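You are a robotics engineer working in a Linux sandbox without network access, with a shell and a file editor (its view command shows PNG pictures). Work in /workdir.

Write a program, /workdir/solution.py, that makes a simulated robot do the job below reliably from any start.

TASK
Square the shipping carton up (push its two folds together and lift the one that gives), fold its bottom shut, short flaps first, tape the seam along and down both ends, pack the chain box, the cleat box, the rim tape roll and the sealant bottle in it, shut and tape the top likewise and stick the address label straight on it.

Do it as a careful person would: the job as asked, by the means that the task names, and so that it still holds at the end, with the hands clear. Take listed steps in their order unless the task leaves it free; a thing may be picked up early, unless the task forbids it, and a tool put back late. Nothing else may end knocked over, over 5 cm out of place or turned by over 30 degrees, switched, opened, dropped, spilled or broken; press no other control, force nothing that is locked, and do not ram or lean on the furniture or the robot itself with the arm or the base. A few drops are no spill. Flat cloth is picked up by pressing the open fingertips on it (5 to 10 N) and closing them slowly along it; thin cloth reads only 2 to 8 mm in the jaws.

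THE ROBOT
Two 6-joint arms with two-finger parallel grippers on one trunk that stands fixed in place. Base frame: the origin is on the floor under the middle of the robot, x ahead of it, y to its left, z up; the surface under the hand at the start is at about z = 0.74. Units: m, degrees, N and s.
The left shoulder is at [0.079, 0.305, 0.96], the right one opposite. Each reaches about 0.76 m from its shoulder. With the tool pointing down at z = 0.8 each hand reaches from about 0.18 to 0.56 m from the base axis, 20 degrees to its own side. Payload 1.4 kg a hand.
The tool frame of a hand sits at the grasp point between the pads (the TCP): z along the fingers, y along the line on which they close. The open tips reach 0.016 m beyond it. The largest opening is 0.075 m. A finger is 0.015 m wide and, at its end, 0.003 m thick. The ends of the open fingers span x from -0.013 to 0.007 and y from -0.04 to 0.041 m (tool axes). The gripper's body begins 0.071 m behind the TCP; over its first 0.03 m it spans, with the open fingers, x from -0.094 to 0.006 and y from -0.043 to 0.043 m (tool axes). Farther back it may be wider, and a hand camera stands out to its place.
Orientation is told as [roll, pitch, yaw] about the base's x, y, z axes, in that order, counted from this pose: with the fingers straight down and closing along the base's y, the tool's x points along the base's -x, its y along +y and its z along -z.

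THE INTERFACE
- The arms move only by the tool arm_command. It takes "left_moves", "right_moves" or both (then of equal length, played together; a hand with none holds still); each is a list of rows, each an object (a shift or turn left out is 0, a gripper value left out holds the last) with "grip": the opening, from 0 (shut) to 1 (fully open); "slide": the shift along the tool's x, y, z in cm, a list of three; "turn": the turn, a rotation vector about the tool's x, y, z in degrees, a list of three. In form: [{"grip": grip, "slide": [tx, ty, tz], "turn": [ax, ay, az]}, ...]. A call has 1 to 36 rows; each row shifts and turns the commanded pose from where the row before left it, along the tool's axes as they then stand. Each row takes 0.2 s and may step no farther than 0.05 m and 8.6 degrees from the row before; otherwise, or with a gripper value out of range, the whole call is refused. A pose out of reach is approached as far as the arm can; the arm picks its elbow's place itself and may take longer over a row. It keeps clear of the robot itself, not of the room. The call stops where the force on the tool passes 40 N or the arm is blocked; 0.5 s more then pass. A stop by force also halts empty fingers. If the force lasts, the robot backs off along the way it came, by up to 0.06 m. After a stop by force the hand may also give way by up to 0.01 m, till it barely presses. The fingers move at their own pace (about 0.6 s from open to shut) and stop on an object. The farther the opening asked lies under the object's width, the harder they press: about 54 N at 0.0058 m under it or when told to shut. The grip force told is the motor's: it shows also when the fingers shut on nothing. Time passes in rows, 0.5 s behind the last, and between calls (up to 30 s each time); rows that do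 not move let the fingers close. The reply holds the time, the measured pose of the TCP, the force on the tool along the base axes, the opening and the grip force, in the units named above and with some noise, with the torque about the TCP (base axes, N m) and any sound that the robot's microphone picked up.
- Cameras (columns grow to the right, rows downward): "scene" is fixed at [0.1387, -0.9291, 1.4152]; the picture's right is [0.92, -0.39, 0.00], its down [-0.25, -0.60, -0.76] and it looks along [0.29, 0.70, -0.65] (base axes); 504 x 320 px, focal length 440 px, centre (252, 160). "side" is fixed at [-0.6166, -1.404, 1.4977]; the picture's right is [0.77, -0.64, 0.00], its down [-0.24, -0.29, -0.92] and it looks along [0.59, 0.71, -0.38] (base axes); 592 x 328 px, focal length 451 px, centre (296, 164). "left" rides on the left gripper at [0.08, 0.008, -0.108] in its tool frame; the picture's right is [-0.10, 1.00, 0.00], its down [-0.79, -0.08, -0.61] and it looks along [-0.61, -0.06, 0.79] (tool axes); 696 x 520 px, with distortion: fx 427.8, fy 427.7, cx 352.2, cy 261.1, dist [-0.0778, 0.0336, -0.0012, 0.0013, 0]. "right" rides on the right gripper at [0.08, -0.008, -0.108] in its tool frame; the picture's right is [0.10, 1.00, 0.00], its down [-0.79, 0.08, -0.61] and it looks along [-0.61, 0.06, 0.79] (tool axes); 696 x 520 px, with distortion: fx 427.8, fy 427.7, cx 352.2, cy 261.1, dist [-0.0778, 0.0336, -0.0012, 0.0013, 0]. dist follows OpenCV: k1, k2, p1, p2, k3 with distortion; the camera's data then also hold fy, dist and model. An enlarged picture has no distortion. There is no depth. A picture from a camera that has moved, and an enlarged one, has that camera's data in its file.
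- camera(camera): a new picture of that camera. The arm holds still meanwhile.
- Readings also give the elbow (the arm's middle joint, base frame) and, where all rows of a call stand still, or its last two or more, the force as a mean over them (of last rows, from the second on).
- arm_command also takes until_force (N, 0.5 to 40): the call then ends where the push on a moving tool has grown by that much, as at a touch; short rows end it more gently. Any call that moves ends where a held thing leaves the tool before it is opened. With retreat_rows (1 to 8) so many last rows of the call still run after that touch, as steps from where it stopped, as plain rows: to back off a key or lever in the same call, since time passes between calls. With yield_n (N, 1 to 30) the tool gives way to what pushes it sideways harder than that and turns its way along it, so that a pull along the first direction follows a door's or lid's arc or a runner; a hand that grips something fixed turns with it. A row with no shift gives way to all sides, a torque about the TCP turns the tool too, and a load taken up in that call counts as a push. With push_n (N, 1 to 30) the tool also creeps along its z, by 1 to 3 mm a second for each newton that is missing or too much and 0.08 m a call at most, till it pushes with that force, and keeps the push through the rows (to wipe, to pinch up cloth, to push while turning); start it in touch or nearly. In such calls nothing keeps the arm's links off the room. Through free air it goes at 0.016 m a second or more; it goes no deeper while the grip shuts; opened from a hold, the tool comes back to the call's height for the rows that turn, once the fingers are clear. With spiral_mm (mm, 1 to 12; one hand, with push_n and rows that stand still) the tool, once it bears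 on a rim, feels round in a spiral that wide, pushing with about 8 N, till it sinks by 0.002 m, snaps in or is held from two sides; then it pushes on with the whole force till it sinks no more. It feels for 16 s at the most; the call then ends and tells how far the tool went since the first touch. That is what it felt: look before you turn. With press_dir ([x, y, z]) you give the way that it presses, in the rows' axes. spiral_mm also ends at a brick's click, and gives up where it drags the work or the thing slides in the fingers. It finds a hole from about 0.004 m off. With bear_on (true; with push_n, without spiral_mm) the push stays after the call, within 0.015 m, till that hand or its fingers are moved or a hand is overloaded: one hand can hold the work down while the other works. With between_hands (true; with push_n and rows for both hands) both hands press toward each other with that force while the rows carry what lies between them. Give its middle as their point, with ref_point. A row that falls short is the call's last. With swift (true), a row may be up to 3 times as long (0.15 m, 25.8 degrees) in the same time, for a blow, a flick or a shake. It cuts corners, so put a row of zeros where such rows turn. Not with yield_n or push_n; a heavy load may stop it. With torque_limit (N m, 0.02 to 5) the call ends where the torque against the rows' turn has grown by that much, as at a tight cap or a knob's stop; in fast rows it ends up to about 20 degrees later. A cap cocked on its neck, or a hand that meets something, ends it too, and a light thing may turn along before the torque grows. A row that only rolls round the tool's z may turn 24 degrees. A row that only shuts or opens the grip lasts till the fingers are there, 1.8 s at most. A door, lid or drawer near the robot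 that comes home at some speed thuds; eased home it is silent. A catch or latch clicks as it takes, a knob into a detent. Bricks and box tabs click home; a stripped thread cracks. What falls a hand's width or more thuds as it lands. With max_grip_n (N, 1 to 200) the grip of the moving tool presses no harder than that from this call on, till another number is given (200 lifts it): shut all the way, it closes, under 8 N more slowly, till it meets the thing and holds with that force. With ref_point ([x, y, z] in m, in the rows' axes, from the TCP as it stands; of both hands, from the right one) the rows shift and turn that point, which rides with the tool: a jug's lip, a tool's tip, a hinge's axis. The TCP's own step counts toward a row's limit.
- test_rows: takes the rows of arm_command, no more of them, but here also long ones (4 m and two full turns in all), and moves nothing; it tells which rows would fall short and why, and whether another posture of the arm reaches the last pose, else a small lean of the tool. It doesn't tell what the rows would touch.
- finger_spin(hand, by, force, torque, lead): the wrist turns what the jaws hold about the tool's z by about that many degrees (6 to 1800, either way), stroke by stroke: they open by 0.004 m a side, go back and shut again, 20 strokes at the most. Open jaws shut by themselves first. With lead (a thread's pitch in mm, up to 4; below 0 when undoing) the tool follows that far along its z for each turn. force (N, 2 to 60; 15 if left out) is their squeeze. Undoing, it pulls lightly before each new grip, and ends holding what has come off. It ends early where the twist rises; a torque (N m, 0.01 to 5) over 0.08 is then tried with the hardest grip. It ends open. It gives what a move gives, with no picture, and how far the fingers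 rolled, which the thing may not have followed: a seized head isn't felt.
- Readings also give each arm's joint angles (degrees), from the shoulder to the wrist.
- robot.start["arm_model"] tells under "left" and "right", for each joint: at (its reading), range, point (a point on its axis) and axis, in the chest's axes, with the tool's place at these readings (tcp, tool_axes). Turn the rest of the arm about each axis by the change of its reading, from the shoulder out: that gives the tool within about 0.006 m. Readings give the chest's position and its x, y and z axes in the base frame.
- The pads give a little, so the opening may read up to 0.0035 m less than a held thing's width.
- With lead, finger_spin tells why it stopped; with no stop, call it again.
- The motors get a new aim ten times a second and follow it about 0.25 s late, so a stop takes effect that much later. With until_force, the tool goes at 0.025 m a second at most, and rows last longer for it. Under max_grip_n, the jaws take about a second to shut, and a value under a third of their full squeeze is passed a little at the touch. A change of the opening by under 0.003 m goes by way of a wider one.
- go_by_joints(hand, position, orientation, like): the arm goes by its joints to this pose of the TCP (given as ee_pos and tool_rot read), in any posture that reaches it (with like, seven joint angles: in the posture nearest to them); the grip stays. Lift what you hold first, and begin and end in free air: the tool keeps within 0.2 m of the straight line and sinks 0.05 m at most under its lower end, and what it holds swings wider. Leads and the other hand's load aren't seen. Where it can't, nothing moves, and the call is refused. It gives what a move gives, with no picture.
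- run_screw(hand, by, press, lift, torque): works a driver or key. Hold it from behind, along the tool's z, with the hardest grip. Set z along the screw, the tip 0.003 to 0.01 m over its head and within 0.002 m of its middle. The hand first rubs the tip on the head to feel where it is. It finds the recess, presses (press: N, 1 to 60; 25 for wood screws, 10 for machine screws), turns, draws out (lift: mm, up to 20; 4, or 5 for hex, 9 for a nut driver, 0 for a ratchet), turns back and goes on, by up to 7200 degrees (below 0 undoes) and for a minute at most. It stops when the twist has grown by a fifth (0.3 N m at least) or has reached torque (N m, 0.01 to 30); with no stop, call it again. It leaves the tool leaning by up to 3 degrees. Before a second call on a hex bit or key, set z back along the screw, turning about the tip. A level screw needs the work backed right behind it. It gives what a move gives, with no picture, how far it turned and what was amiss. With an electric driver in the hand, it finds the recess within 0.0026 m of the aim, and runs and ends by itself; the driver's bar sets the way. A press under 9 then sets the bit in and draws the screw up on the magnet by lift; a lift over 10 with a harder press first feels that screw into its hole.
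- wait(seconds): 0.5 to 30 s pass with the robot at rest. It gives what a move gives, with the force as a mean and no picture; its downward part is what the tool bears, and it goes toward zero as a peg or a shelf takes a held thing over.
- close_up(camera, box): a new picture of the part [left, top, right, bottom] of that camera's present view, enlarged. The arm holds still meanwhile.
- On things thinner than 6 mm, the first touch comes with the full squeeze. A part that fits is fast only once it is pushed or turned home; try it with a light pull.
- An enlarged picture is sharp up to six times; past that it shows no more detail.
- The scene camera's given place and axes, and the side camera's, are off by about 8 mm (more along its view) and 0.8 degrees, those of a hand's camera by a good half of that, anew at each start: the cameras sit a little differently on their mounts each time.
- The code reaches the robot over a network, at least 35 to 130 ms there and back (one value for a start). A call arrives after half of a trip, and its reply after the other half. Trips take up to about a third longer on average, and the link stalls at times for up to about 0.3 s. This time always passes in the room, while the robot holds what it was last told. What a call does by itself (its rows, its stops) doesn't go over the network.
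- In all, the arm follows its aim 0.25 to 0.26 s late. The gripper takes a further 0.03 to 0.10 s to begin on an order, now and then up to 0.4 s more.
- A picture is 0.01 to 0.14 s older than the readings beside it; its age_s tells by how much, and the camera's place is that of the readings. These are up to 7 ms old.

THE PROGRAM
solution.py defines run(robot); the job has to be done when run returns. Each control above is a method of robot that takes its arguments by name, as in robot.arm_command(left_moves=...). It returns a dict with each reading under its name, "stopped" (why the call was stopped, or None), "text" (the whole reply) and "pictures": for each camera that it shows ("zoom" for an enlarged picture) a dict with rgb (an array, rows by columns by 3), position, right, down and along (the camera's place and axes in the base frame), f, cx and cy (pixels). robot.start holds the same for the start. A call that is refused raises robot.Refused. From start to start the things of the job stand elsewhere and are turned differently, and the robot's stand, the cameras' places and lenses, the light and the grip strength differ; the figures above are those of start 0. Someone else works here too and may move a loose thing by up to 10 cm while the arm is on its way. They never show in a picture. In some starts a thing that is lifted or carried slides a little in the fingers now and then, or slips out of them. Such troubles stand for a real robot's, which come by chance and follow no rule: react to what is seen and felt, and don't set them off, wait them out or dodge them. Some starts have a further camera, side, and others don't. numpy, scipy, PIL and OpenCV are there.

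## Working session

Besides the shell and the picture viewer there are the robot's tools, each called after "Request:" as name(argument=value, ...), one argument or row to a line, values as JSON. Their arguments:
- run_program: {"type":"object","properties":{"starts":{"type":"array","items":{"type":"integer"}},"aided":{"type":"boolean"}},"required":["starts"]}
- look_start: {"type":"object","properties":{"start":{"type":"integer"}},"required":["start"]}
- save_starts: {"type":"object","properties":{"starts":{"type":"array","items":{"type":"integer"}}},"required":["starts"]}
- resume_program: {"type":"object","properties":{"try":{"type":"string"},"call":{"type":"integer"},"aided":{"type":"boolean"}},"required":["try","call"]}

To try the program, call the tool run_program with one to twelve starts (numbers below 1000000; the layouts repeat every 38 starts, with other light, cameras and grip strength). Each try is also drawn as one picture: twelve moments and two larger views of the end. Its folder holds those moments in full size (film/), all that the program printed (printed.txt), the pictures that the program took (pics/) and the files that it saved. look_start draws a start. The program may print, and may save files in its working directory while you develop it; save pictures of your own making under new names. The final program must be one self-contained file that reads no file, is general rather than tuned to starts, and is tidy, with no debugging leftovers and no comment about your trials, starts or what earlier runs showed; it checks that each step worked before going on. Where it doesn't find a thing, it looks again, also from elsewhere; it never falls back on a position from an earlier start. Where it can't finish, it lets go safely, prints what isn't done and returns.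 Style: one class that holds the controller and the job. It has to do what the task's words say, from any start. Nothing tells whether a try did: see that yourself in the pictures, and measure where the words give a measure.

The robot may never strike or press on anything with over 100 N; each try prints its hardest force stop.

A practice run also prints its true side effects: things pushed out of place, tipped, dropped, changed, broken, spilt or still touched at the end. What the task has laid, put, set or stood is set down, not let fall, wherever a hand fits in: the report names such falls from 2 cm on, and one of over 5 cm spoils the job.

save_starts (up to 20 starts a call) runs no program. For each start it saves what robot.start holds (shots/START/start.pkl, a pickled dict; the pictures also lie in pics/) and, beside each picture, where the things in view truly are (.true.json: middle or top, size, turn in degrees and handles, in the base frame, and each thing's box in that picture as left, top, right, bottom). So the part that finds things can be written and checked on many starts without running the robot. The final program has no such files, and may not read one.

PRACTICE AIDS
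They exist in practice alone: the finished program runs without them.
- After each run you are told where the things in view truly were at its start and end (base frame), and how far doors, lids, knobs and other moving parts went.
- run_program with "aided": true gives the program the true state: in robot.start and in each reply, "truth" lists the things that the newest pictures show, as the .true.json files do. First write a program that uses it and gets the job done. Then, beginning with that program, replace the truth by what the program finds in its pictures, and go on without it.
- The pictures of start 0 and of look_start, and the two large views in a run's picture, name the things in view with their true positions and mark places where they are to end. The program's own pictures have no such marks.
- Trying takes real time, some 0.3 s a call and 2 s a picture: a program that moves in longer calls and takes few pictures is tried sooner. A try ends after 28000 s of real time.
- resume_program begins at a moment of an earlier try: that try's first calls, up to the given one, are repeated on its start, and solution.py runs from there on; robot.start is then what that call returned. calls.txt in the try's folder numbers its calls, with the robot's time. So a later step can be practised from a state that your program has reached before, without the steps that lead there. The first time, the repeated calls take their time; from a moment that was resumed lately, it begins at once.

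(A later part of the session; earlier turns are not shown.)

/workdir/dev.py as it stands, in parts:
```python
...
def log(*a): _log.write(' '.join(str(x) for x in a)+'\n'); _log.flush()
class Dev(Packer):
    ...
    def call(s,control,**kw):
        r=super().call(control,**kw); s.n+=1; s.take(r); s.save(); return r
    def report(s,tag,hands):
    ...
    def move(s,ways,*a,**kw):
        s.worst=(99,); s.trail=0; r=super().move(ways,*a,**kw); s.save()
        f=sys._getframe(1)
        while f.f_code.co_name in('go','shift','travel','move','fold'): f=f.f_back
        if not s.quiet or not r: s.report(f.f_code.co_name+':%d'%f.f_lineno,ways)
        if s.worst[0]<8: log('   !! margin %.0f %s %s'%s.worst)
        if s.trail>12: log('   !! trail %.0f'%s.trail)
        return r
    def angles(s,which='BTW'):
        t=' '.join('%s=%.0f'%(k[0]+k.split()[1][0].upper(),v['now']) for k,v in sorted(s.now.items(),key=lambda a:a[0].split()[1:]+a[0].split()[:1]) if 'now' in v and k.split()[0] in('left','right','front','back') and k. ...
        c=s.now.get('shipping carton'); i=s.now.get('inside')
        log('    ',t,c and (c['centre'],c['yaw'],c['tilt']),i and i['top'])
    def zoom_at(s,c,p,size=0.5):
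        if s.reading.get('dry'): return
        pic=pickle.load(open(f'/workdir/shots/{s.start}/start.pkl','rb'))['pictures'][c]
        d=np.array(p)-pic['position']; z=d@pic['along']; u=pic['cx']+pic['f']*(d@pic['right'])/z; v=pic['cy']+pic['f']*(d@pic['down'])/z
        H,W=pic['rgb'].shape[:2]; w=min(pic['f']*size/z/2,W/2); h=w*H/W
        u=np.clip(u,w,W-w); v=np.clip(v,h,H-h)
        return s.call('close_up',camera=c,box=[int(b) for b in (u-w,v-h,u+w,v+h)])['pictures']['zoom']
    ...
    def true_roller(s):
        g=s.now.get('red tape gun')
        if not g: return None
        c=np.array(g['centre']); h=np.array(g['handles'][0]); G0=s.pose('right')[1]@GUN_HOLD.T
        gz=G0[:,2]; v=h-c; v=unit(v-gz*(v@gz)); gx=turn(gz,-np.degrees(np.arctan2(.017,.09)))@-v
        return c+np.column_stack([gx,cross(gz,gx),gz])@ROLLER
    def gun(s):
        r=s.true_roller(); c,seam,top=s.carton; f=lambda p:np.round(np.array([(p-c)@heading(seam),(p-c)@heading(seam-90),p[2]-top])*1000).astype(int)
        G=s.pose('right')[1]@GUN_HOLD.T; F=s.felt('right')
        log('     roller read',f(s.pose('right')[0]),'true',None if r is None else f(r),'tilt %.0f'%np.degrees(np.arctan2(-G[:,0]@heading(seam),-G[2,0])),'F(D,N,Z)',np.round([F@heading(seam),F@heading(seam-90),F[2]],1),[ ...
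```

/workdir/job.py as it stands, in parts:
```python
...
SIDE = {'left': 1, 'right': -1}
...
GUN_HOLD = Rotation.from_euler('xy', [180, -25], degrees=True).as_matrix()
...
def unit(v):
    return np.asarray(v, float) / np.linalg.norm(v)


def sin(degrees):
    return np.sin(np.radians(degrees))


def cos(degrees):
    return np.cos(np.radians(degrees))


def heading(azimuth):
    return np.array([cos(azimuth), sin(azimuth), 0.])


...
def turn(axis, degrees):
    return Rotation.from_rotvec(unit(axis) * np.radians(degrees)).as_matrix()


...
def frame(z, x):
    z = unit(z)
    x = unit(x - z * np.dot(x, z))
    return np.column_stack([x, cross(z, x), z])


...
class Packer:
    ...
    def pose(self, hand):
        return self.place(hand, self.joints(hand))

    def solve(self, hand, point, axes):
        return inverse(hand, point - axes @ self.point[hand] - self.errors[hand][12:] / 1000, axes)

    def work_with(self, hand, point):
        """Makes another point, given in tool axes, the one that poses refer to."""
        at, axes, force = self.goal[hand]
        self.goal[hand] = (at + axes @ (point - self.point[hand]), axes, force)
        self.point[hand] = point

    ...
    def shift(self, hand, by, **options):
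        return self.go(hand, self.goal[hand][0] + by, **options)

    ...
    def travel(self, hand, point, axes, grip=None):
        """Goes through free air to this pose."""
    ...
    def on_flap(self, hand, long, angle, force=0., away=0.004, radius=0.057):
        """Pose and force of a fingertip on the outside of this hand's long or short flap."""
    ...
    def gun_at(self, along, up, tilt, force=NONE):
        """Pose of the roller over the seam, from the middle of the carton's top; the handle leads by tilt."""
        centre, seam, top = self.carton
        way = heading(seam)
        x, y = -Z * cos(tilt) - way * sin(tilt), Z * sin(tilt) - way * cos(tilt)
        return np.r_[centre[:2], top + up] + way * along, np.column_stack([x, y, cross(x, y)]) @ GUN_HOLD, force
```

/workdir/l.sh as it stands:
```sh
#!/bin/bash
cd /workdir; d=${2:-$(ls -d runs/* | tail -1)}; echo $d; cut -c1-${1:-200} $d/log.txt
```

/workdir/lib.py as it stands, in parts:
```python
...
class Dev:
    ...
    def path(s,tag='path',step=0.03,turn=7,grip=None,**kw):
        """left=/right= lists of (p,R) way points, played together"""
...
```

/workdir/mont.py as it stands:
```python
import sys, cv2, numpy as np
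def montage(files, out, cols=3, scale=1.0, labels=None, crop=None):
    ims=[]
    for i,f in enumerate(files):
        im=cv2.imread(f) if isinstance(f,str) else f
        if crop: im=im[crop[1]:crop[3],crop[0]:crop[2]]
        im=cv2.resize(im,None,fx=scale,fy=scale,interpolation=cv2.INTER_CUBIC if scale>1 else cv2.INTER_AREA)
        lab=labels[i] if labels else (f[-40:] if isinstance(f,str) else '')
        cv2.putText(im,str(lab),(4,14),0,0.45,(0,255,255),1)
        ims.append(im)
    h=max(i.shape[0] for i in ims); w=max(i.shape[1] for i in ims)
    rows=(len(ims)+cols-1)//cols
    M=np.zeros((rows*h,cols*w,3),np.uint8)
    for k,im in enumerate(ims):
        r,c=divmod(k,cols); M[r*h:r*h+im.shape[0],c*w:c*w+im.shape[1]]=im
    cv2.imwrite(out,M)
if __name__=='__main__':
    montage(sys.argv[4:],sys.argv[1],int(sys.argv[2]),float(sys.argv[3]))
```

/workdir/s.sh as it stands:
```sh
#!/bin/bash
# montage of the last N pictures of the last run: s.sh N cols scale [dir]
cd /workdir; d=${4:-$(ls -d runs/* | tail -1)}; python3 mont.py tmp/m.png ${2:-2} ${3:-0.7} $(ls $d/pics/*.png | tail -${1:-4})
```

Request:
resume_program(
  try="043_start37",
  call=89,
  aided=true,
)

```text
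start 37: the program ran to its end; ended at 186 s after 0 calls; force stops 0; side effects: carton back bottom is still touched; carton front bottom is still touched; pk gun is still touched; picture: runs/045_start37/film.png
truly, at the start (base frame, m): shipping carton middle [0.515, -0.165, 0.742], turned -90.0 degrees; chain box middle [0.539, 0.225, 0.754], turned -13.0 degrees; shipping carton inside top [0.468, -0.165, 0.818], turned -90.0 degrees; cleat box middle [0.376, 0.013, 0.753], turned -174.0 degrees; rim tape roll middle [0.598, -0.029, 0.753], turned -8.0 degrees; sealant bottle middle [0.329, 0.147, 0.777], turned -115.0 degrees; address label middle [0.59, 0.11, 0.815], turned -90.0 degrees; shipping carton front bottom flap middle [0.424, -0.165, 0.742], turned to 0.0 degrees (shut 90.0, open 0.0); shipping carton left bottom flap middle [0.428, -0.135, 0.748], turned to 0.0 degrees (shut 90.0, open 0.0); shipping carton back bottom flap middle [0.424, -0.315, 0.751], turned to 0.0 degrees (shut 90.0, open 0.0); shipping carton right bottom flap middle [0.428, -0.345, 0.744], turned to -0.0 degrees (shut 90.0, open 0.0); shipping carton left wall middle [0.515, -0.135, 0.748], turned to 2.0 degrees (shut 90.0, open 0.0); shipping carton back wall middle [0.515, -0.315, 0.751], turned to 178.0 degrees (shut 90.0, open 0.0); shipping carton right wall middle [0.515, -0.345, 0.744], turned to 2.0 degrees (shut 90.0, open 0.0); pad pin middle [0.465, 0.348, 0.766], turned 14.0 degrees; shipping carton left top flap middle [0.602, -0.135, 0.748], turned to 0.0 degrees (shut 90.0, open 0.0)
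truly, at the end (base frame, m): shipping carton middle [0.357, -0.229, 0.869], turned -44.0 degrees; chain box middle [0.539, 0.225, 0.754], turned -13.0 degrees; shipping carton inside top [0.411, -0.175, 0.916], turned -44.0 degrees; rim tape roll middle [0.6, 0.01, 0.753], turned -5.0 degrees; sealant bottle middle [0.329, 0.147, 0.777], turned -115.0 degrees; address label middle [0.59, 0.11, 0.815], turned -90.0 degrees; shipping carton left bottom flap middle [0.363, -0.13, 0.917], turned to 91.3 degrees (shut 90.0, open 0.0); shipping carton front bottom flap middle [0.384, -0.202, 0.922], turned to 90.3 degrees (shut 90.0, open 0.0); shipping carton back bottom flap middle [0.443, -0.152, 0.922], turned to 90.3 degrees (shut 90.0, open 0.0); red tape gun middle [0.523, -0.286, 1.015], turned -42.0 degrees; shipping carton back wall middle [0.47, -0.124, 0.869], turned to 92.6 degrees (shut 90.0, open 0.0); shipping carton right bottom flap middle [0.464, -0.224, 0.918], turned to 90.2 degrees (shut 90.0, open 0.0); shipping carton front top flap middle [0.359, -0.229, 0.778], turned to 2.1 degrees (shut 90.0, open 0.0); shipping carton back top flap middle [0.469, -0.125, 0.778], turned to 1.2 degrees (shut 90.0, open 0.0); shipping carton right wall middle [0.49, -0.252, 0.869], turned to 87.4 degrees (shut 90.0, open 0.0); shipping carton right top flap middle [0.49, -0.252, 0.782], turned to -0.0 degrees (shut 90.0, open 0.0)
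truly, parts that move: shipping carton front bottom flap turns from 90 (shut) to 0 (open) degrees: 0 at the start, 0 to 90.3 on the way, 90.3 at the end; shipping carton left bottom flap turns from 90 (shut) to 0 (open) degrees: 0 at the start, 0 to 91.3 on the way, 91.3 at the end; shipping carton back bottom flap turns from 90 (shut) to 0 (open) degrees: 0 at the start, 0 to 90.3 on the way, 90.3 at the end; shipping carton right bottom flap turns from 90 (shut) to 0 (open) degrees: -0 at the start, -0 to 90.2 on the way, 90.2 at the end; shipping carton left wall turns from 90 (shut) to 0 (open) degrees: 2 at the start, 2 to 2 on the way, 2 at the end; shipping carton back wall turns from 90 (shut) to 0 (open) degrees: 178 at the start, 92.6 to 178 on the way, 92.6 at the end; shipping carton right wall turns from 90 (shut) to 0 (open) degrees: 2 at the start, 2 to 87.4 on the way, 87.4 at the end; shipping carton left top flap turns from 90 (shut) to 0 (open) degrees: 0 at the start, 0 to 0 on the way, 0 at the end
```

```bash
cd /workdir && ./l.sh 400
```

```text
runs/045_start37
t: 185.9
left_ee_pos: [0.3426, -0.1287, 0.9456]
left_tool_rot: [-6.6, -41.9, -37.3]
left_wrist_force: [-0.7, 0.3, 14.9]
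left_ft_torque: [-0.07, 0.01, -0.03]
left_grip_width: 0.0519
left_grasp_force: 0.0
left_joint angles: [57.6, 26.2, 0.0, 87.6, 24.4, 97.0, 15.1]
left_elbow: [0.1329, 0.185, 1.1971]
right_ee_pos: [0.492, -0.261, 1.0973]
right_tool_rot: [-38.6, -62.0, 81.1]
right_wrist_force: [0.9, 0.8, -3.7]
right_ft_torque: [0.09, 0.11, -0.04]
right_grip_width: 0.0219
right_grasp_force: 52.6
right_joint angles: [-6.9, -4.2, 0.0, 105.6, 18.1, 48.1, -39.0]
right_elbow: [0.061, -0.3001, 1.2231]
right joints allow a turn about the tool's z of: [160.0, -70.0]
chest position: [-0.0002, 0.0001, 0.9599]
chest axes: [[1.0, 0.0, 0.0001], [0.0, 1.0, 0.0], [-0.0001, 0.0, 1.0]]
[{'name': 'red tape gun', 'centre': [0.523, -0.286, 1.015], 'size': [0.307, 0.125, 0.058], 'yaw': -42.0, 'tilt': 91, 'foot_top_z': [0.85, 1.18], 'handles': [[0.493, -0.258, 1.101]]}]
```

```bash
cd /workdir
cat > solution.py <<'EOF'
import sys; sys.path.insert(0,'/workdir')
from dev import *
import job
def run(robot):
    d=Dev(robot,37,'043_start37'); D=heading(136); N=heading(46); c=d.carton[0]+Z*.2; d.quiet=True
    d.call('wait',seconds=.5); d.gun()
    p,R=d.pose('right'); d.work_with('right',d.point['right']+R.T@(d.true_roller()-p))
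    def go(*a,step=.004):
        assert d.move({'right':[d.gun_at(*a)]},step=step); d.gun(); d.angles('B')
    go(-.13,-.05,15); go(-.1185,-.05,15); go(-.1185,-.05,15,D*2);go(-.1185,-.05,15,D*4)
    d.call('wait',seconds=1); d.zoom_at('scene',c-D*.1,.3)
    go(-.1185,-.035,15,D*4); go(-.1185,-.02,15,D*4); go(-.1185,-.003,15,D*4); d.zoom_at('scene',c-D*.1,.3)
    go(-.115,.010,15,D*3-Z*2); go(-.1,.0135,15,D*1-Z*5); go(-.08,.0135,15,D*1-Z*5); go(-.06,.0135,15,D*1-Z*5); d.zoom_at('scene',c-D*.1,.3); d.zoom_at('side',c,.6)
EOF
```

```text
(no output)
```

Request:
resume_program(
  try="043_start37",
  call=89,
  aided=true,
)

```text
start 37: the program ran to its end; ended at 203 s after 17 calls; force stops 0; side effects: carton back bottom is still touched; carton front bottom is still touched; pk gun is still touched; picture: runs/046_start37/film.png
truly, at the start (base frame, m): shipping carton middle [0.515, -0.165, 0.742], turned -90.0 degrees; chain box middle [0.539, 0.225, 0.754], turned -13.0 degrees; shipping carton inside top [0.468, -0.165, 0.818], turned -90.0 degrees; cleat box middle [0.376, 0.013, 0.753], turned -174.0 degrees; rim tape roll middle [0.598, -0.029, 0.753], turned -8.0 degrees; sealant bottle middle [0.329, 0.147, 0.777], turned -115.0 degrees; address label middle [0.59, 0.11, 0.815], turned -90.0 degrees; shipping carton front bottom flap middle [0.424, -0.165, 0.742], turned to 0.0 degrees (shut 90.0, open 0.0); shipping carton left bottom flap middle [0.428, -0.135, 0.748], turned to 0.0 degrees (shut 90.0, open 0.0); shipping carton back bottom flap middle [0.424, -0.315, 0.751], turned to 0.0 degrees (shut 90.0, open 0.0); shipping carton right bottom flap middle [0.428, -0.345, 0.744], turned to -0.0 degrees (shut 90.0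, open 0.0); shipping carton left wall middle [0.515, -0.135, 0.748], turned to 2.0 degrees (shut 90.0, open 0.0); shipping carton back wall middle [0.515, -0.315, 0.751], turned to 178.0 degrees (shut 90.0, open 0.0); shipping carton right wall middle [0.515, -0.345, 0.744], turned to 2.0 degrees (shut 90.0, open 0.0); pad pin middle [0.465, 0.348, 0.766], turned 14.0 degrees; shipping carton left top flap middle [0.602, -0.135, 0.748], turned to 0.0 degrees (shut 90.0, open 0.0)
truly, at the end (base frame, m): shipping carton middle [0.358, -0.229, 0.869], turned -44.0 degrees; chain box middle [0.539, 0.225, 0.754], turned -13.0 degrees; shipping carton inside top [0.411, -0.174, 0.916], turned -44.0 degrees; sealant bottle middle [0.329, 0.147, 0.777], turned -115.0 degrees; address label middle [0.59, 0.11, 0.815], turned -90.0 degrees; shipping carton left bottom flap middle [0.364, -0.13, 0.917], turned to 91.3 degrees (shut 90.0, open 0.0); shipping carton left wall middle [0.338, -0.102, 0.869], turned to 87.4 degrees (shut 90.0, open 0.0); shipping carton front bottom flap middle [0.384, -0.202, 0.922], turned to 90.3 degrees (shut 90.0, open 0.0); shipping carton back bottom flap middle [0.443, -0.151, 0.922], turned to 90.3 degrees (shut 90.0, open 0.0); red tape gun middle [0.463, -0.229, 1.085], turned -43.0 degrees; shipping carton back wall middle [0.47, -0.124, 0.869], turned to 92.6 degrees (shut 90.0, open 0.0); shipping carton right bottom flap middle [0.464, -0.224, 0.918], turned to 90.2 degrees (shut 90.0, open 0.0); shipping carton left top flap middle [0.338, -0.102, 0.781], turned to 0.8 degrees (shut 90.0, open 0.0); shipping carton front top flap middle [0.359, -0.228, 0.778], turned to 1.7 degrees (shut 90.0, open 0.0); shipping carton right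 wall middle [0.49, -0.251, 0.869], turned to 87.4 degrees (shut 90.0, open 0.0); shipping carton right top flap middle [0.49, -0.252, 0.782], turned to -0.0 degrees (shut 90.0, open 0.0)
truly, parts that move: shipping carton front bottom flap turns from 90 (shut) to 0 (open) degrees: 0 at the start, 0 to 90.3 on the way, 90.3 at the end; shipping carton left bottom flap turns from 90 (shut) to 0 (open) degrees: 0 at the start, 0 to 91.3 on the way, 91.3 at the end; shipping carton back bottom flap turns from 90 (shut) to 0 (open) degrees: 0 at the start, 0 to 90.3 on the way, 90.3 at the end; shipping carton right bottom flap turns from 90 (shut) to 0 (open) degrees: -0 at the start, -0 to 90.2 on the way, 90.2 at the end; shipping carton left wall turns from 90 (shut) to 0 (open) degrees: 2 at the start, 2 to 87.4 on the way, 87.4 at the end; shipping carton back wall turns from 90 (shut) to 0 (open) degrees: 178 at the start, 92.6 to 178 on the way, 92.6 at the end; shipping carton right wall turns from 90 (shut) to 0 (open) degrees: 2 at the start, 2 to 87.4 on the way, 87.4 at the end; shipping carton left top flap turns from 90 (shut) to 0 (open) degrees: 0 at the start, 0 to 0.8 on the way, 0.8 at the end
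```

```bash
cd /workdir && ./l.sh 250 && ./s.sh 4 2 1.2
```

```text
runs/046_start37
resumed 185.9 185.9
     roller read [-147    1  -48] true [-145   -2  -57] tilt 15 F(D,N,Z) [-0.   0.1 -0.3] []
     roller read [-132    2  -48] true [-134    2  -48] tilt 15 F(D,N,Z) [ 0.1 -0.1 -0.1] []
     bB=90 fB=90 lB=91 rB=90 ([0.358, -0.229, 0.869], -44.0, 90) [0.411, -0.175, 0.916]
     roller read [-124    0  -47] true [-125    0  -47] tilt 16 F(D,N,Z) [ 0.3  0.3 -0.3] []
     bB=90 fB=90 lB=91 rB=90 ([0.358, -0.229, 0.869], -44.0, 90) [0.411, -0.175, 0.916]
     roller read [-122    0  -48] true [-125   -1  -47] tilt 16 F(D,N,Z) [ 2.   0.5 -0.6] []
     bB=90 fB=90 lB=91 rB=90 ([0.357, -0.229, 0.869], -44.0, 90) [0.411, -0.175, 0.916]
     roller read [-118    0  -48] true [-124    0  -47] tilt 15 F(D,N,Z) [ 3.7  0.6 -0.9] []
     bB=90 fB=90 lB=91 rB=90 ([0.357, -0.229, 0.869], -44.0, 90) [0.411, -0.174, 0.916]
     roller read [-116   -3  -36] true [-120   -3  -35] tilt 15 F(D,N,Z) [ 3.7  0.6 -0.8] []
     bB=90 fB=90 lB=91 rB=90 ([0.356, -0.229, 0.87], -44.0, 90) [0.41, -0.173, 0.917]
     roller read [-116   -3  -21] true [-122   -5  -20] tilt 15 F(D,N,Z) [ 3.7  0.6 -0.6] []
     bB=90 fB=90 lB=91 rB=90 ([0.356, -0.229, 0.87], -44.0, 90) [0.41, -0.173, 0.917]
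     roller read [-116   -3   -5] true [-122   -5   -3] tilt 14 F(D,N,Z) [ 3.7  0.6 -0.5] []
     bB=90 fB=90 lB=91 rB=90 ([0.356, -0.228, 0.87], -44.0, 90) [0.41, -0.173, 0.917]
     roller read [-115   -9    2] true [-121  -10    3] tilt 15 F(D,N,Z) [ 3.4  0.2 -0.8] []
     bB=90 fB=90 lB=91 rB=90 ([0.356, -0.229, 0.87], -44.0, 90) [0.41, -0.173, 0.917]
     roller read [-115  -12    2] true [-118  -13    4] tilt 16 F(D,N,Z) [ 2.7 -0.4 -1.9] []
     bB=90 fB=90 lB=91 rB=90 ([0.357, -0.229, 0.869], -44.0, 90) [0.411, -0.175, 0.916]
     roller read [-111  -17    5] true [-118  -19    7] tilt 18 F(D,N,Z) [ 3.5  0.4 -2.2] []
     bB=90 fB=90 lB=91 rB=90 ([0.357, -0.229, 0.869], -44.0, 90) [0.411, -0.175, 0.916]
     roller read [-60  -3  12] true [-63  -4  13] tilt 15 F(D,N,Z) [ 1.   0.4 -5.1] []
     bB=90 fB=90 lB=91 rB=90 ([0.358, -0.229, 0.869], -44.0, 90) [0.411, -0.174, 0.916]
```

View /workdir/tmp/m.png

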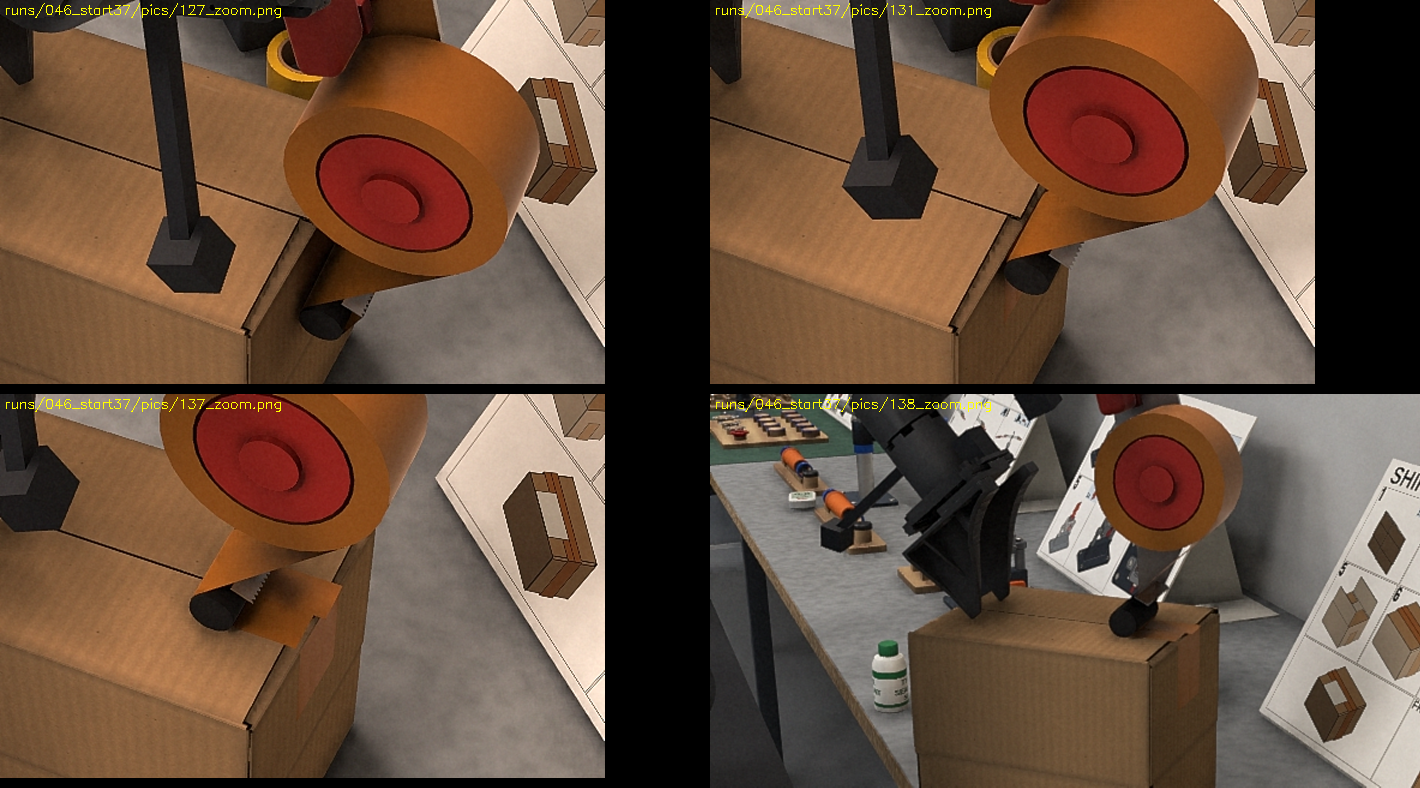

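```bash
cd /workdir
cat > solution.py <<'EOF'
import sys; sys.path.insert(0,'/workdir')
from dev import *
import job
def run(robot):
    d=Dev(robot,37,'046_start37'); D=heading(136); N=heading(46); c=d.carton[0]+Z*.2; d.quiet=True
    d.call('wait',seconds=.5); d.gun()
    def go(*a,step=.004):
        assert d.move({'right':[d.gun_at(*a)]},step=step); d.gun(); d.angles('B')
    go(-.03,.0135,15,-Z*5); d.zoom_at('side',c,.6)
    p,R,F=d.goal['left']
    d.go('left',p,R,-Z*6); d.angles('B'); d.go('left',p,R); d.angles('B'); d.go('left',p+Z*.015,R); d.angles('B'); d.call('wait',seconds=3); d.angles('B')
    d.zoom_at('side',c,.6)
    if d.now['back bottom flap']['now']<85: return
    d.go('left',p+Z*.03+D*.03+N*.02,R); d.go('left',p+Z*.03+D*.08+N*.15,R);  d.angles('B')
    go(.03,.0135,30,-Z*5); go(.1,.0135,50,-Z*5); d.zoom_at('side',c,.6)
    go(.112,.011,50,-Z*3-D*1); go(.1185,0,50,-D*2); go(.1185,-.025,50,-D*2); go(.1185,-.05,50,-D*2); d.zoom_at('side',c,.6); d.zoom_at('scene',c,.6)
EOF
```

```text
(no output)
```

Request:
resume_program(
  try="046_start37",
  call=106,
  aided=true,
)

```text
start 37: the program ran to its end; ended at 230 s after 19 calls; force stops 0; side effects: pk gun is still touched; picture: runs/047_start37/film.png
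truly, at the start (base frame, m): shipping carton middle [0.515, -0.165, 0.742], turned -90.0 degrees; chain box middle [0.539, 0.225, 0.754], turned -13.0 degrees; shipping carton inside top [0.468, -0.165, 0.818], turned -90.0 degrees; cleat box middle [0.376, 0.013, 0.753], turned -174.0 degrees; rim tape roll middle [0.598, -0.029, 0.753], turned -8.0 degrees; sealant bottle middle [0.329, 0.147, 0.777], turned -115.0 degrees; address label middle [0.59, 0.11, 0.815], turned -90.0 degrees; shipping carton front bottom flap middle [0.424, -0.165, 0.742], turned to 0.0 degrees (shut 90.0, open 0.0); shipping carton left bottom flap middle [0.428, -0.135, 0.748], turned to 0.0 degrees (shut 90.0, open 0.0); shipping carton back bottom flap middle [0.424, -0.315, 0.751], turned to 0.0 degrees (shut 90.0, open 0.0); shipping carton right bottom flap middle [0.428, -0.345, 0.744], turned to -0.0 degrees (shut 90.0, open 0.0); shipping carton left wall middle [0.515, -0.135, 0.748], turned to 2.0 degrees (shut 90.0, open 0.0); shipping carton back wall middle [0.515, -0.315, 0.751], turned to 178.0 degrees (shut 90.0, open 0.0); shipping carton right wall middle [0.515, -0.345, 0.744], turned to 2.0 degrees (shut 90.0, open 0.0); pad pin middle [0.465, 0.348, 0.766], turned 14.0 degrees; shipping carton left top flap middle [0.602, -0.135, 0.748], turned to 0.0 degrees (shut 90.0, open 0.0)
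truly, at the end (base frame, m): shipping carton middle [0.358, -0.229, 0.869], turned -44.0 degrees; chain box middle [0.539, 0.225, 0.754], turned -13.0 degrees; shipping carton inside top [0.411, -0.174, 0.916], turned -44.0 degrees; rim tape roll middle [0.6, 0.01, 0.753], turned -5.0 degrees; sealant bottle middle [0.329, 0.147, 0.777], turned -115.0 degrees; address label middle [0.59, 0.11, 0.815], turned -90.0 degrees; red tape gun middle [0.284, -0.073, 1.045], turned -47.0 degrees; shipping carton left bottom flap middle [0.364, -0.13, 0.917], turned to 91.3 degrees (shut 90.0, open 0.0); shipping carton left wall middle [0.338, -0.102, 0.869], turned to 87.4 degrees (shut 90.0, open 0.0); shipping carton back bottom flap middle [0.443, -0.151, 0.922], turned to 90.2 degrees (shut 90.0, open 0.0); shipping carton back wall middle [0.47, -0.124, 0.869], turned to 92.6 degrees (shut 90.0, open 0.0); shipping carton front bottom flap middle [0.384, -0.202, 0.922], turned to 90.3 degrees (shut 90.0, open 0.0); shipping carton right bottom flap middle [0.464, -0.224, 0.918], turned to 90.1 degrees (shut 90.0, open 0.0); label feeder middle [0.616, 0.11, 0.777], turned -90.0 degrees; shipping carton right wall middle [0.49, -0.251, 0.869], turned to 87.4 degrees (shut 90.0, open 0.0); shipping carton front top flap middle [0.359, -0.228, 0.778], turned to 1.7 degrees (shut 90.0, open 0.0)
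truly, parts that move: shipping carton front bottom flap turns from 90 (shut) to 0 (open) degrees: 0 at the start, 0 to 90.3 on the way, 90.3 at the end; shipping carton left bottom flap turns from 90 (shut) to 0 (open) degrees: 0 at the start, 0 to 91.3 on the way, 91.3 at the end; shipping carton back bottom flap turns from 90 (shut) to 0 (open) degrees: 0 at the start, 0 to 90.3 on the way, 90.2 at the end; shipping carton right bottom flap turns from 90 (shut) to 0 (open) degrees: -0 at the start, -0 to 90.2 on the way, 90.1 at the end; shipping carton left wall turns from 90 (shut) to 0 (open) degrees: 2 at the start, 2 to 87.4 on the way, 87.4 at the end; shipping carton back wall turns from 90 (shut) to 0 (open) degrees: 178 at the start, 92.6 to 178 on the way, 92.6 at the end; shipping carton right wall turns from 90 (shut) to 0 (open) degrees: 2 at the start, 2 to 87.4 on the way, 87.4 at the end; shipping carton left top flap turns from 90 (shut) to 0 (open) degrees: 0 at the start, 0 to 0.8 on the way, 0.8 at the end
```

```bash
cd /workdir && ./l.sh 250 && ./s.sh 6 3 0.9
```

```text
runs/047_start37
resumed 202.8 202.9
     roller read [-60  -3  12] true [-63  -4  13] tilt 15 F(D,N,Z) [ 1.   0.4 -5.2] []
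     roller read [-36  -3  12] true [-41  -4  13] tilt 16 F(D,N,Z) [ 0.5 -0.1 -4.3] []
     bB=90 fB=90 lB=91 rB=90 ([0.358, -0.229, 0.869], -44.0, 90) [0.411, -0.174, 0.916]
     bB=90 fB=90 lB=91 rB=90 ([0.358, -0.229, 0.869], -44.0, 90) [0.412, -0.174, 0.916]
     bB=90 fB=90 lB=91 rB=90 ([0.358, -0.229, 0.869], -44.0, 90) [0.412, -0.174, 0.916]
     bB=90 fB=90 lB=91 rB=90 ([0.358, -0.229, 0.869], -44.0, 90) [0.412, -0.174, 0.916]
     bB=90 fB=90 lB=91 rB=90 ([0.358, -0.229, 0.869], -44.0, 90) [0.412, -0.174, 0.916]
     bB=90 fB=90 lB=91 rB=90 ([0.358, -0.229, 0.869], -44.0, 90) [0.412, -0.174, 0.916]
     roller read [28 -5 11] true [26 -5 13] tilt 30 F(D,N,Z) [-0.1  0.5 -5.3] []
     bB=90 fB=90 lB=91 rB=90 ([0.358, -0.229, 0.869], -44.0, 90) [0.412, -0.174, 0.916]
     roller read [102  -1   9] true [97  0 14] tilt 49 F(D,N,Z) [ 0.2  0.1 -3.8] []
     bB=90 fB=90 lB=91 rB=90 ([0.358, -0.229, 0.869], -44.0, 90) [0.412, -0.174, 0.916]
     roller read [105  -6  10] true [100  -5  13] tilt 51 F(D,N,Z) [ 0.   0.1 -1.9] []
     bB=90 fB=90 lB=91 rB=90 ([0.358, -0.229, 0.869], -44.0, 90) [0.412, -0.174, 0.916]
     roller read [ 94 -12  12] true [ 92 -10  14] tilt 54 F(D,N,Z) [ 0.6 -0.8  0.1] []
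     bB=90 fB=90 lB=91 rB=90 ([0.358, -0.229, 0.869], -44.0, 90) [0.412, -0.174, 0.916]
     roller read [ 82 -15   9] true [ 78 -14  13] tilt 57 F(D,N,Z) [-1.2  0.1 -4.6] []
     bB=90 fB=90 lB=91 rB=90 ([0.358, -0.229, 0.869], -44.0, 90) [0.412, -0.174, 0.916]
     roller read [ 64 -24   7] true [ 60 -23  13] tilt 61 F(D,N,Z) [-2.   0.2 -8.2] []
     bB=90 fB=90 lB=91 rB=90 ([0.358, -0.229, 0.869], -44.0, 90) [0.411, -0.174, 0.916]
```

View /workdir/tmp/m.png

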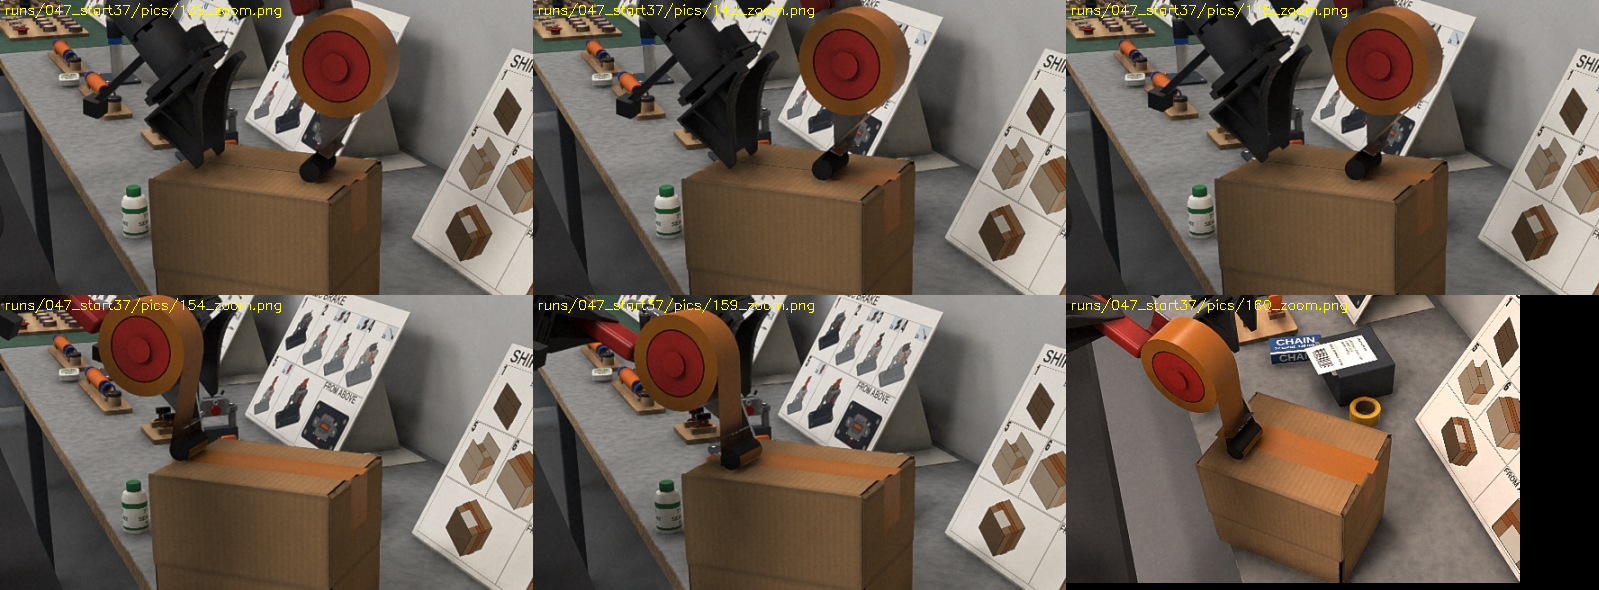

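```bash
cd /workdir
cat > solution.py <<'EOF'
import sys; sys.path.insert(0,'/workdir')
from dev import *
import job
def run(robot):
    d=Dev(robot,37,'047_start37'); D=heading(136); N=heading(46); c=d.carton[0]+Z*.2; d.quiet=True
    d.call('wait',seconds=.5); d.gun()
    def go(*a,step=.004):
        assert d.move({'right':[d.gun_at(*a)]},step=step); d.gun(); d.angles('B')
        t=[l for l in d.reading['text'].split('\n') if not l.startswith(('t:','left','right','chest'))]
        if t: log(t)
    p,R,F=d.on_flap('left',True,90,12,radius=.02); p=p-D*.02
    d.travel('left',p+Z*.03,R,grip=0); d.move({'left':[(p,R),(p,R,F)]},step=.006); d.report('',['left'])
    go(.112,.0125,50,-Z*3); go(.126,.008,50,-Z*0); go(.128,-.008,50); go(.122,-.008,50,-D*3);  d.zoom_at('side',c,.6)
    go(.122,-.03,50,-D*3); go(.122,-.05,50,-D*3); d.zoom_at('side',c,.6)
    for t in (40,30,20,10):
        go(.122,-.05,t,-D*3)
    d.zoom_at('side',c,.6)
    go(.15,-.05,15); go(.17,-.03,15); d.zoom_at('side',c,.6); d.zoom_at('scene',c,.6)
EOF
```

```text
(no output)
```

Request:
resume_program(
  try="047_start37",
  call=119,
  aided=true,
)

```text
start 37: the program ran to its end; ended at 247 s after 20 calls; force stops 0; side effects: carton back bottom is still touched; pk gun is still touched; picture: runs/048_start37/film.png
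truly, at the start (base frame, m): shipping carton middle [0.515, -0.165, 0.742], turned -90.0 degrees; chain box middle [0.539, 0.225, 0.754], turned -13.0 degrees; shipping carton inside top [0.468, -0.165, 0.818], turned -90.0 degrees; cleat box middle [0.376, 0.013, 0.753], turned -174.0 degrees; rim tape roll middle [0.598, -0.029, 0.753], turned -8.0 degrees; sealant bottle middle [0.329, 0.147, 0.777], turned -115.0 degrees; address label middle [0.59, 0.11, 0.815], turned -90.0 degrees; shipping carton front bottom flap middle [0.424, -0.165, 0.742], turned to 0.0 degrees (shut 90.0, open 0.0); shipping carton left bottom flap middle [0.428, -0.135, 0.748], turned to 0.0 degrees (shut 90.0, open 0.0); shipping carton back bottom flap middle [0.424, -0.315, 0.751], turned to 0.0 degrees (shut 90.0, open 0.0); shipping carton right bottom flap middle [0.428, -0.345, 0.744], turned to -0.0 degrees (shut 90.0, open 0.0); shipping carton left wall middle [0.515, -0.135, 0.748], turned to 2.0 degrees (shut 90.0, open 0.0); shipping carton back wall middle [0.515, -0.315, 0.751], turned to 178.0 degrees (shut 90.0, open 0.0); shipping carton right wall middle [0.515, -0.345, 0.744], turned to 2.0 degrees (shut 90.0, open 0.0); pad pin middle [0.465, 0.348, 0.766], turned 14.0 degrees; shipping carton left top flap middle [0.602, -0.135, 0.748], turned to 0.0 degrees (shut 90.0, open 0.0)
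truly, at the end (base frame, m): shipping carton middle [0.358, -0.23, 0.869], turned -44.0 degrees; chain box middle [0.539, 0.225, 0.754], turned -13.0 degrees; shipping carton inside top [0.412, -0.175, 0.916], turned -44.0 degrees; rim tape roll middle [0.6, 0.01, 0.753], turned -5.0 degrees; sealant bottle middle [0.329, 0.147, 0.777], turned -115.0 degrees; address label middle [0.59, 0.11, 0.815], turned -90.0 degrees; shipping carton back bottom flap middle [0.443, -0.152, 0.922], turned to 90.3 degrees (shut 90.0, open 0.0); shipping carton back wall middle [0.47, -0.124, 0.869], turned to 92.6 degrees (shut 90.0, open 0.0); shipping carton right bottom flap middle [0.464, -0.224, 0.918], turned to 90.0 degrees (shut 90.0, open 0.0); shipping carton left bottom flap middle [0.364, -0.13, 0.917], turned to 91.2 degrees (shut 90.0, open 0.0); shipping carton front bottom flap middle [0.385, -0.202, 0.922], turned to 90.3 degrees (shut 90.0, open 0.0); red tape gun middle [0.3, -0.067, 1.041], turned -40.0 degrees; shipping carton right wall middle [0.491, -0.252, 0.869], turned to 87.4 degrees (shut 90.0, open 0.0); shipping carton left wall middle [0.338, -0.102, 0.869], turned to 87.4 degrees (shut 90.0, open 0.0); shipping carton right top flap middle [0.491, -0.252, 0.781], turned to -0.0 degrees (shut 90.0, open 0.0); shipping carton front top flap middle [0.359, -0.229, 0.778], turned to 1.2 degrees (shut 90.0, open 0.0)
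truly, parts that move: shipping carton front bottom flap turns from 90 (shut) to 0 (open) degrees: 0 at the start, 0 to 90.3 on the way, 90.3 at the end; shipping carton left bottom flap turns from 90 (shut) to 0 (open) degrees: 0 at the start, 0 to 91.3 on the way, 91.2 at the end; shipping carton back bottom flap turns from 90 (shut) to 0 (open) degrees: 0 at the start, 0 to 90.3 on the way, 90.3 at the end; shipping carton right bottom flap turns from 90 (shut) to 0 (open) degrees: -0 at the start, -0 to 90.2 on the way, 90 at the end; shipping carton left wall turns from 90 (shut) to 0 (open) degrees: 2 at the start, 2 to 87.4 on the way, 87.4 at the end; shipping carton back wall turns from 90 (shut) to 0 (open) degrees: 178 at the start, 92.6 to 178 on the way, 92.6 at the end; shipping carton right wall turns from 90 (shut) to 0 (open) degrees: 2 at the start, 2 to 87.4 on the way, 87.4 at the end; shipping carton left top flap turns from 90 (shut) to 0 (open) degrees: 0 at the start, 0 to 0.8 on the way, 0.8 at the end
```

```bash
cd /workdir && ./l.sh 250 && ./s.sh 5 3 0.9
```

```text
runs/048_start37
resumed 223.2 223.3
     roller read [102  -1   9] true [97  0 14] tilt 49 F(D,N,Z) [ 0.2  0.1 -3.9] []
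[99 230s] |l [0.465 -0.147 0.925] e[0 2 -1] a0 F[0 0 -12] w0
     roller read [122   0  -1] true [119   2   1] tilt 48 F(D,N,Z) [-1.   1.5 -1.5] []
     bB=90 fB=90 lB=91 rB=90 ([0.358, -0.229, 0.869], -44.0, 90) [0.412, -0.174, 0.916]
     roller read [125  -2   7] true [122   1  10] tilt 50 F(D,N,Z) [-0.4  0.6 -0.1] []
     bB=90 fB=90 lB=91 rB=90 ([0.358, -0.229, 0.869], -44.0, 90) [0.412, -0.174, 0.916]
     roller read [128   0  -7] true [125   2  -4] tilt 50 F(D,N,Z) [-0.3  0.2 -0.4] []
     bB=90 fB=90 lB=91 rB=90 ([0.358, -0.229, 0.869], -44.0, 90) [0.412, -0.174, 0.916]
     roller read [118  -5  -5] true [120  -2  -3] tilt 51 F(D,N,Z) [-5.3  3.6 -1.8] []
     bB=90 fB=90 lB=91 rB=90 ([0.358, -0.229, 0.869], -44.0, 90) [0.412, -0.174, 0.916]
['heard: rip']
     roller read [118  -3 -26] true [118   1 -23] tilt 51 F(D,N,Z) [-4.7  2.5 -1.6] []
     bB=90 fB=90 lB=91 rB=90 ([0.358, -0.229, 0.869], -44.0, 90) [0.412, -0.175, 0.916]
     roller read [118  -2 -45] true [118   1 -42] tilt 51 F(D,N,Z) [-4.9  2.7 -1.7] []
     bB=90 fB=90 lB=91 rB=90 ([0.358, -0.229, 0.869], -44.0, 90) [0.412, -0.175, 0.916]
     roller read [119   1 -46] true [120   4 -44] tilt 41 F(D,N,Z) [-3.6  0.8 -1.8] []
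     bB=90 fB=90 lB=91 rB=90 ([0.358, -0.229, 0.869], -44.0, 90) [0.412, -0.175, 0.916]
['heard: snap']
     roller read [123   7 -45] true [124   8 -45] tilt 30 F(D,N,Z) [-3.1 -0.2 -1.3] []
     bB=90 fB=90 lB=91 rB=90 ([0.358, -0.229, 0.869], -44.0, 90) [0.412, -0.174, 0.916]
     roller read [127  15 -40] true [128  15 -40] tilt 20 F(D,N,Z) [-3.1 -0.6 -1.1] []
     bB=90 fB=90 lB=91 rB=90 ([0.358, -0.23, 0.869], -44.0, 90) [0.412, -0.175, 0.916]
     roller read [128  25 -31] true [131  25 -31] tilt 10 F(D,N,Z) [-3.4 -1.1 -1.5] []
     bB=90 fB=90 lB=91 rB=90 ([0.358, -0.23, 0.869], -44.0, 90) [0.412, -0.175, 0.916]
     roller read [151   4 -45] true [150   3 -47] tilt 15 F(D,N,Z) [-0.3  1.1 -2.1] []
     bB=90 fB=90 lB=91 rB=90 ([0.358, -0.23, 0.869], -44.0, 90) [0.412, -0.175, 0.916]
     roller read [170   2 -28] true [168   2 -31] tilt 15 F(D,N,Z) [ 0.1 -0.2 -0.1] []
     bB=90 fB=90 lB=91 rB=90 ([0.358, -0.23, 0.869], -44.0, 90) [0.412, -0.175, 0.916]
```

View /workdir/tmp/m.png

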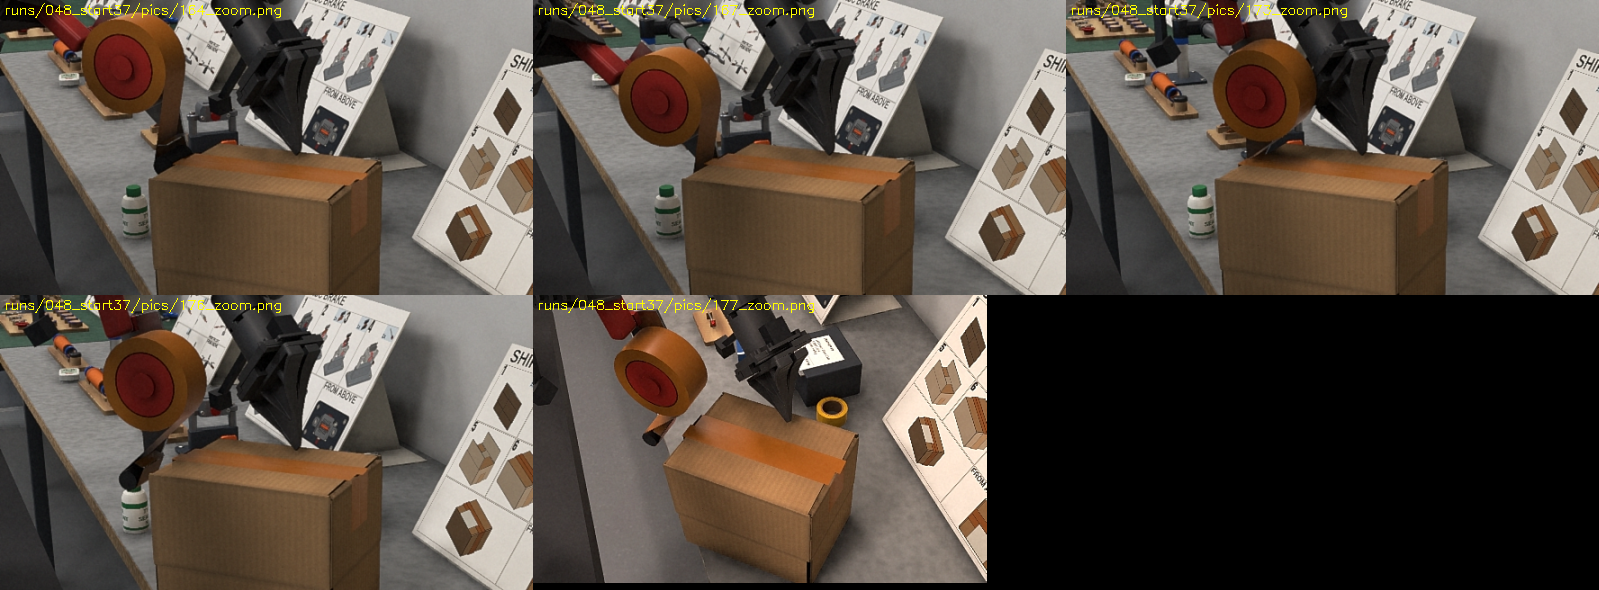

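```bash
cd /workdir
cat > solution.py <<'EOF'
import sys; sys.path.insert(0,'/workdir')
from dev import *
import job
def view(d,h,target,az,el,dist,roll=0):
    w=heading(az)*sin(el)-Z*cos(el)
    zc=unit([-.61,-.06*SIDE[h],.79]); xc=np.array([-.1*SIDE[h],1,0]); C=frame(zc,xc)
    W=turn(w,roll)@frame(w,heading(az-90)); R=W@C.T
    cam=np.array([.08,.008*SIDE[h],-.108])
    return target-w*dist+R@(d.point[h]-cam),R
def run(robot):
    d=Dev(robot,37,'048_start37'); D=heading(136); N=heading(46); c=d.carton[0]+Z*.2
    p,R,F=d.goal['left']; d.go('left',p,R); d.shift('left',Z*.03)
    d.shift('right',Z*.07)
    lying=turn(Z,25); d.travel('right',np.array([.648,-.543,.93]),turn(Z,26)@GUN_HOLD)
    t=d.carton[0]+D*.105+Z*.14
    best=max(((d.solve('left',*view(d,'left',t,az,el,.25,r))[1],az,el,r) for az in range(-90,0,10) for el in (45,55,65) for r in range(0,360,30)))
    log(best); d.travel('left',*view(d,'left',t,best[1],best[2],.25,best[3])); d.call('camera',camera='left')
    d.zoom_at('scene',c-D*.08-Z*.03,.25); d.zoom_at('side',c-D*.08-Z*.03,.25)
    d.zoom_at('side',np.array([.76,-.24,.87]),.3)
EOF
```

```text
(no output)
```

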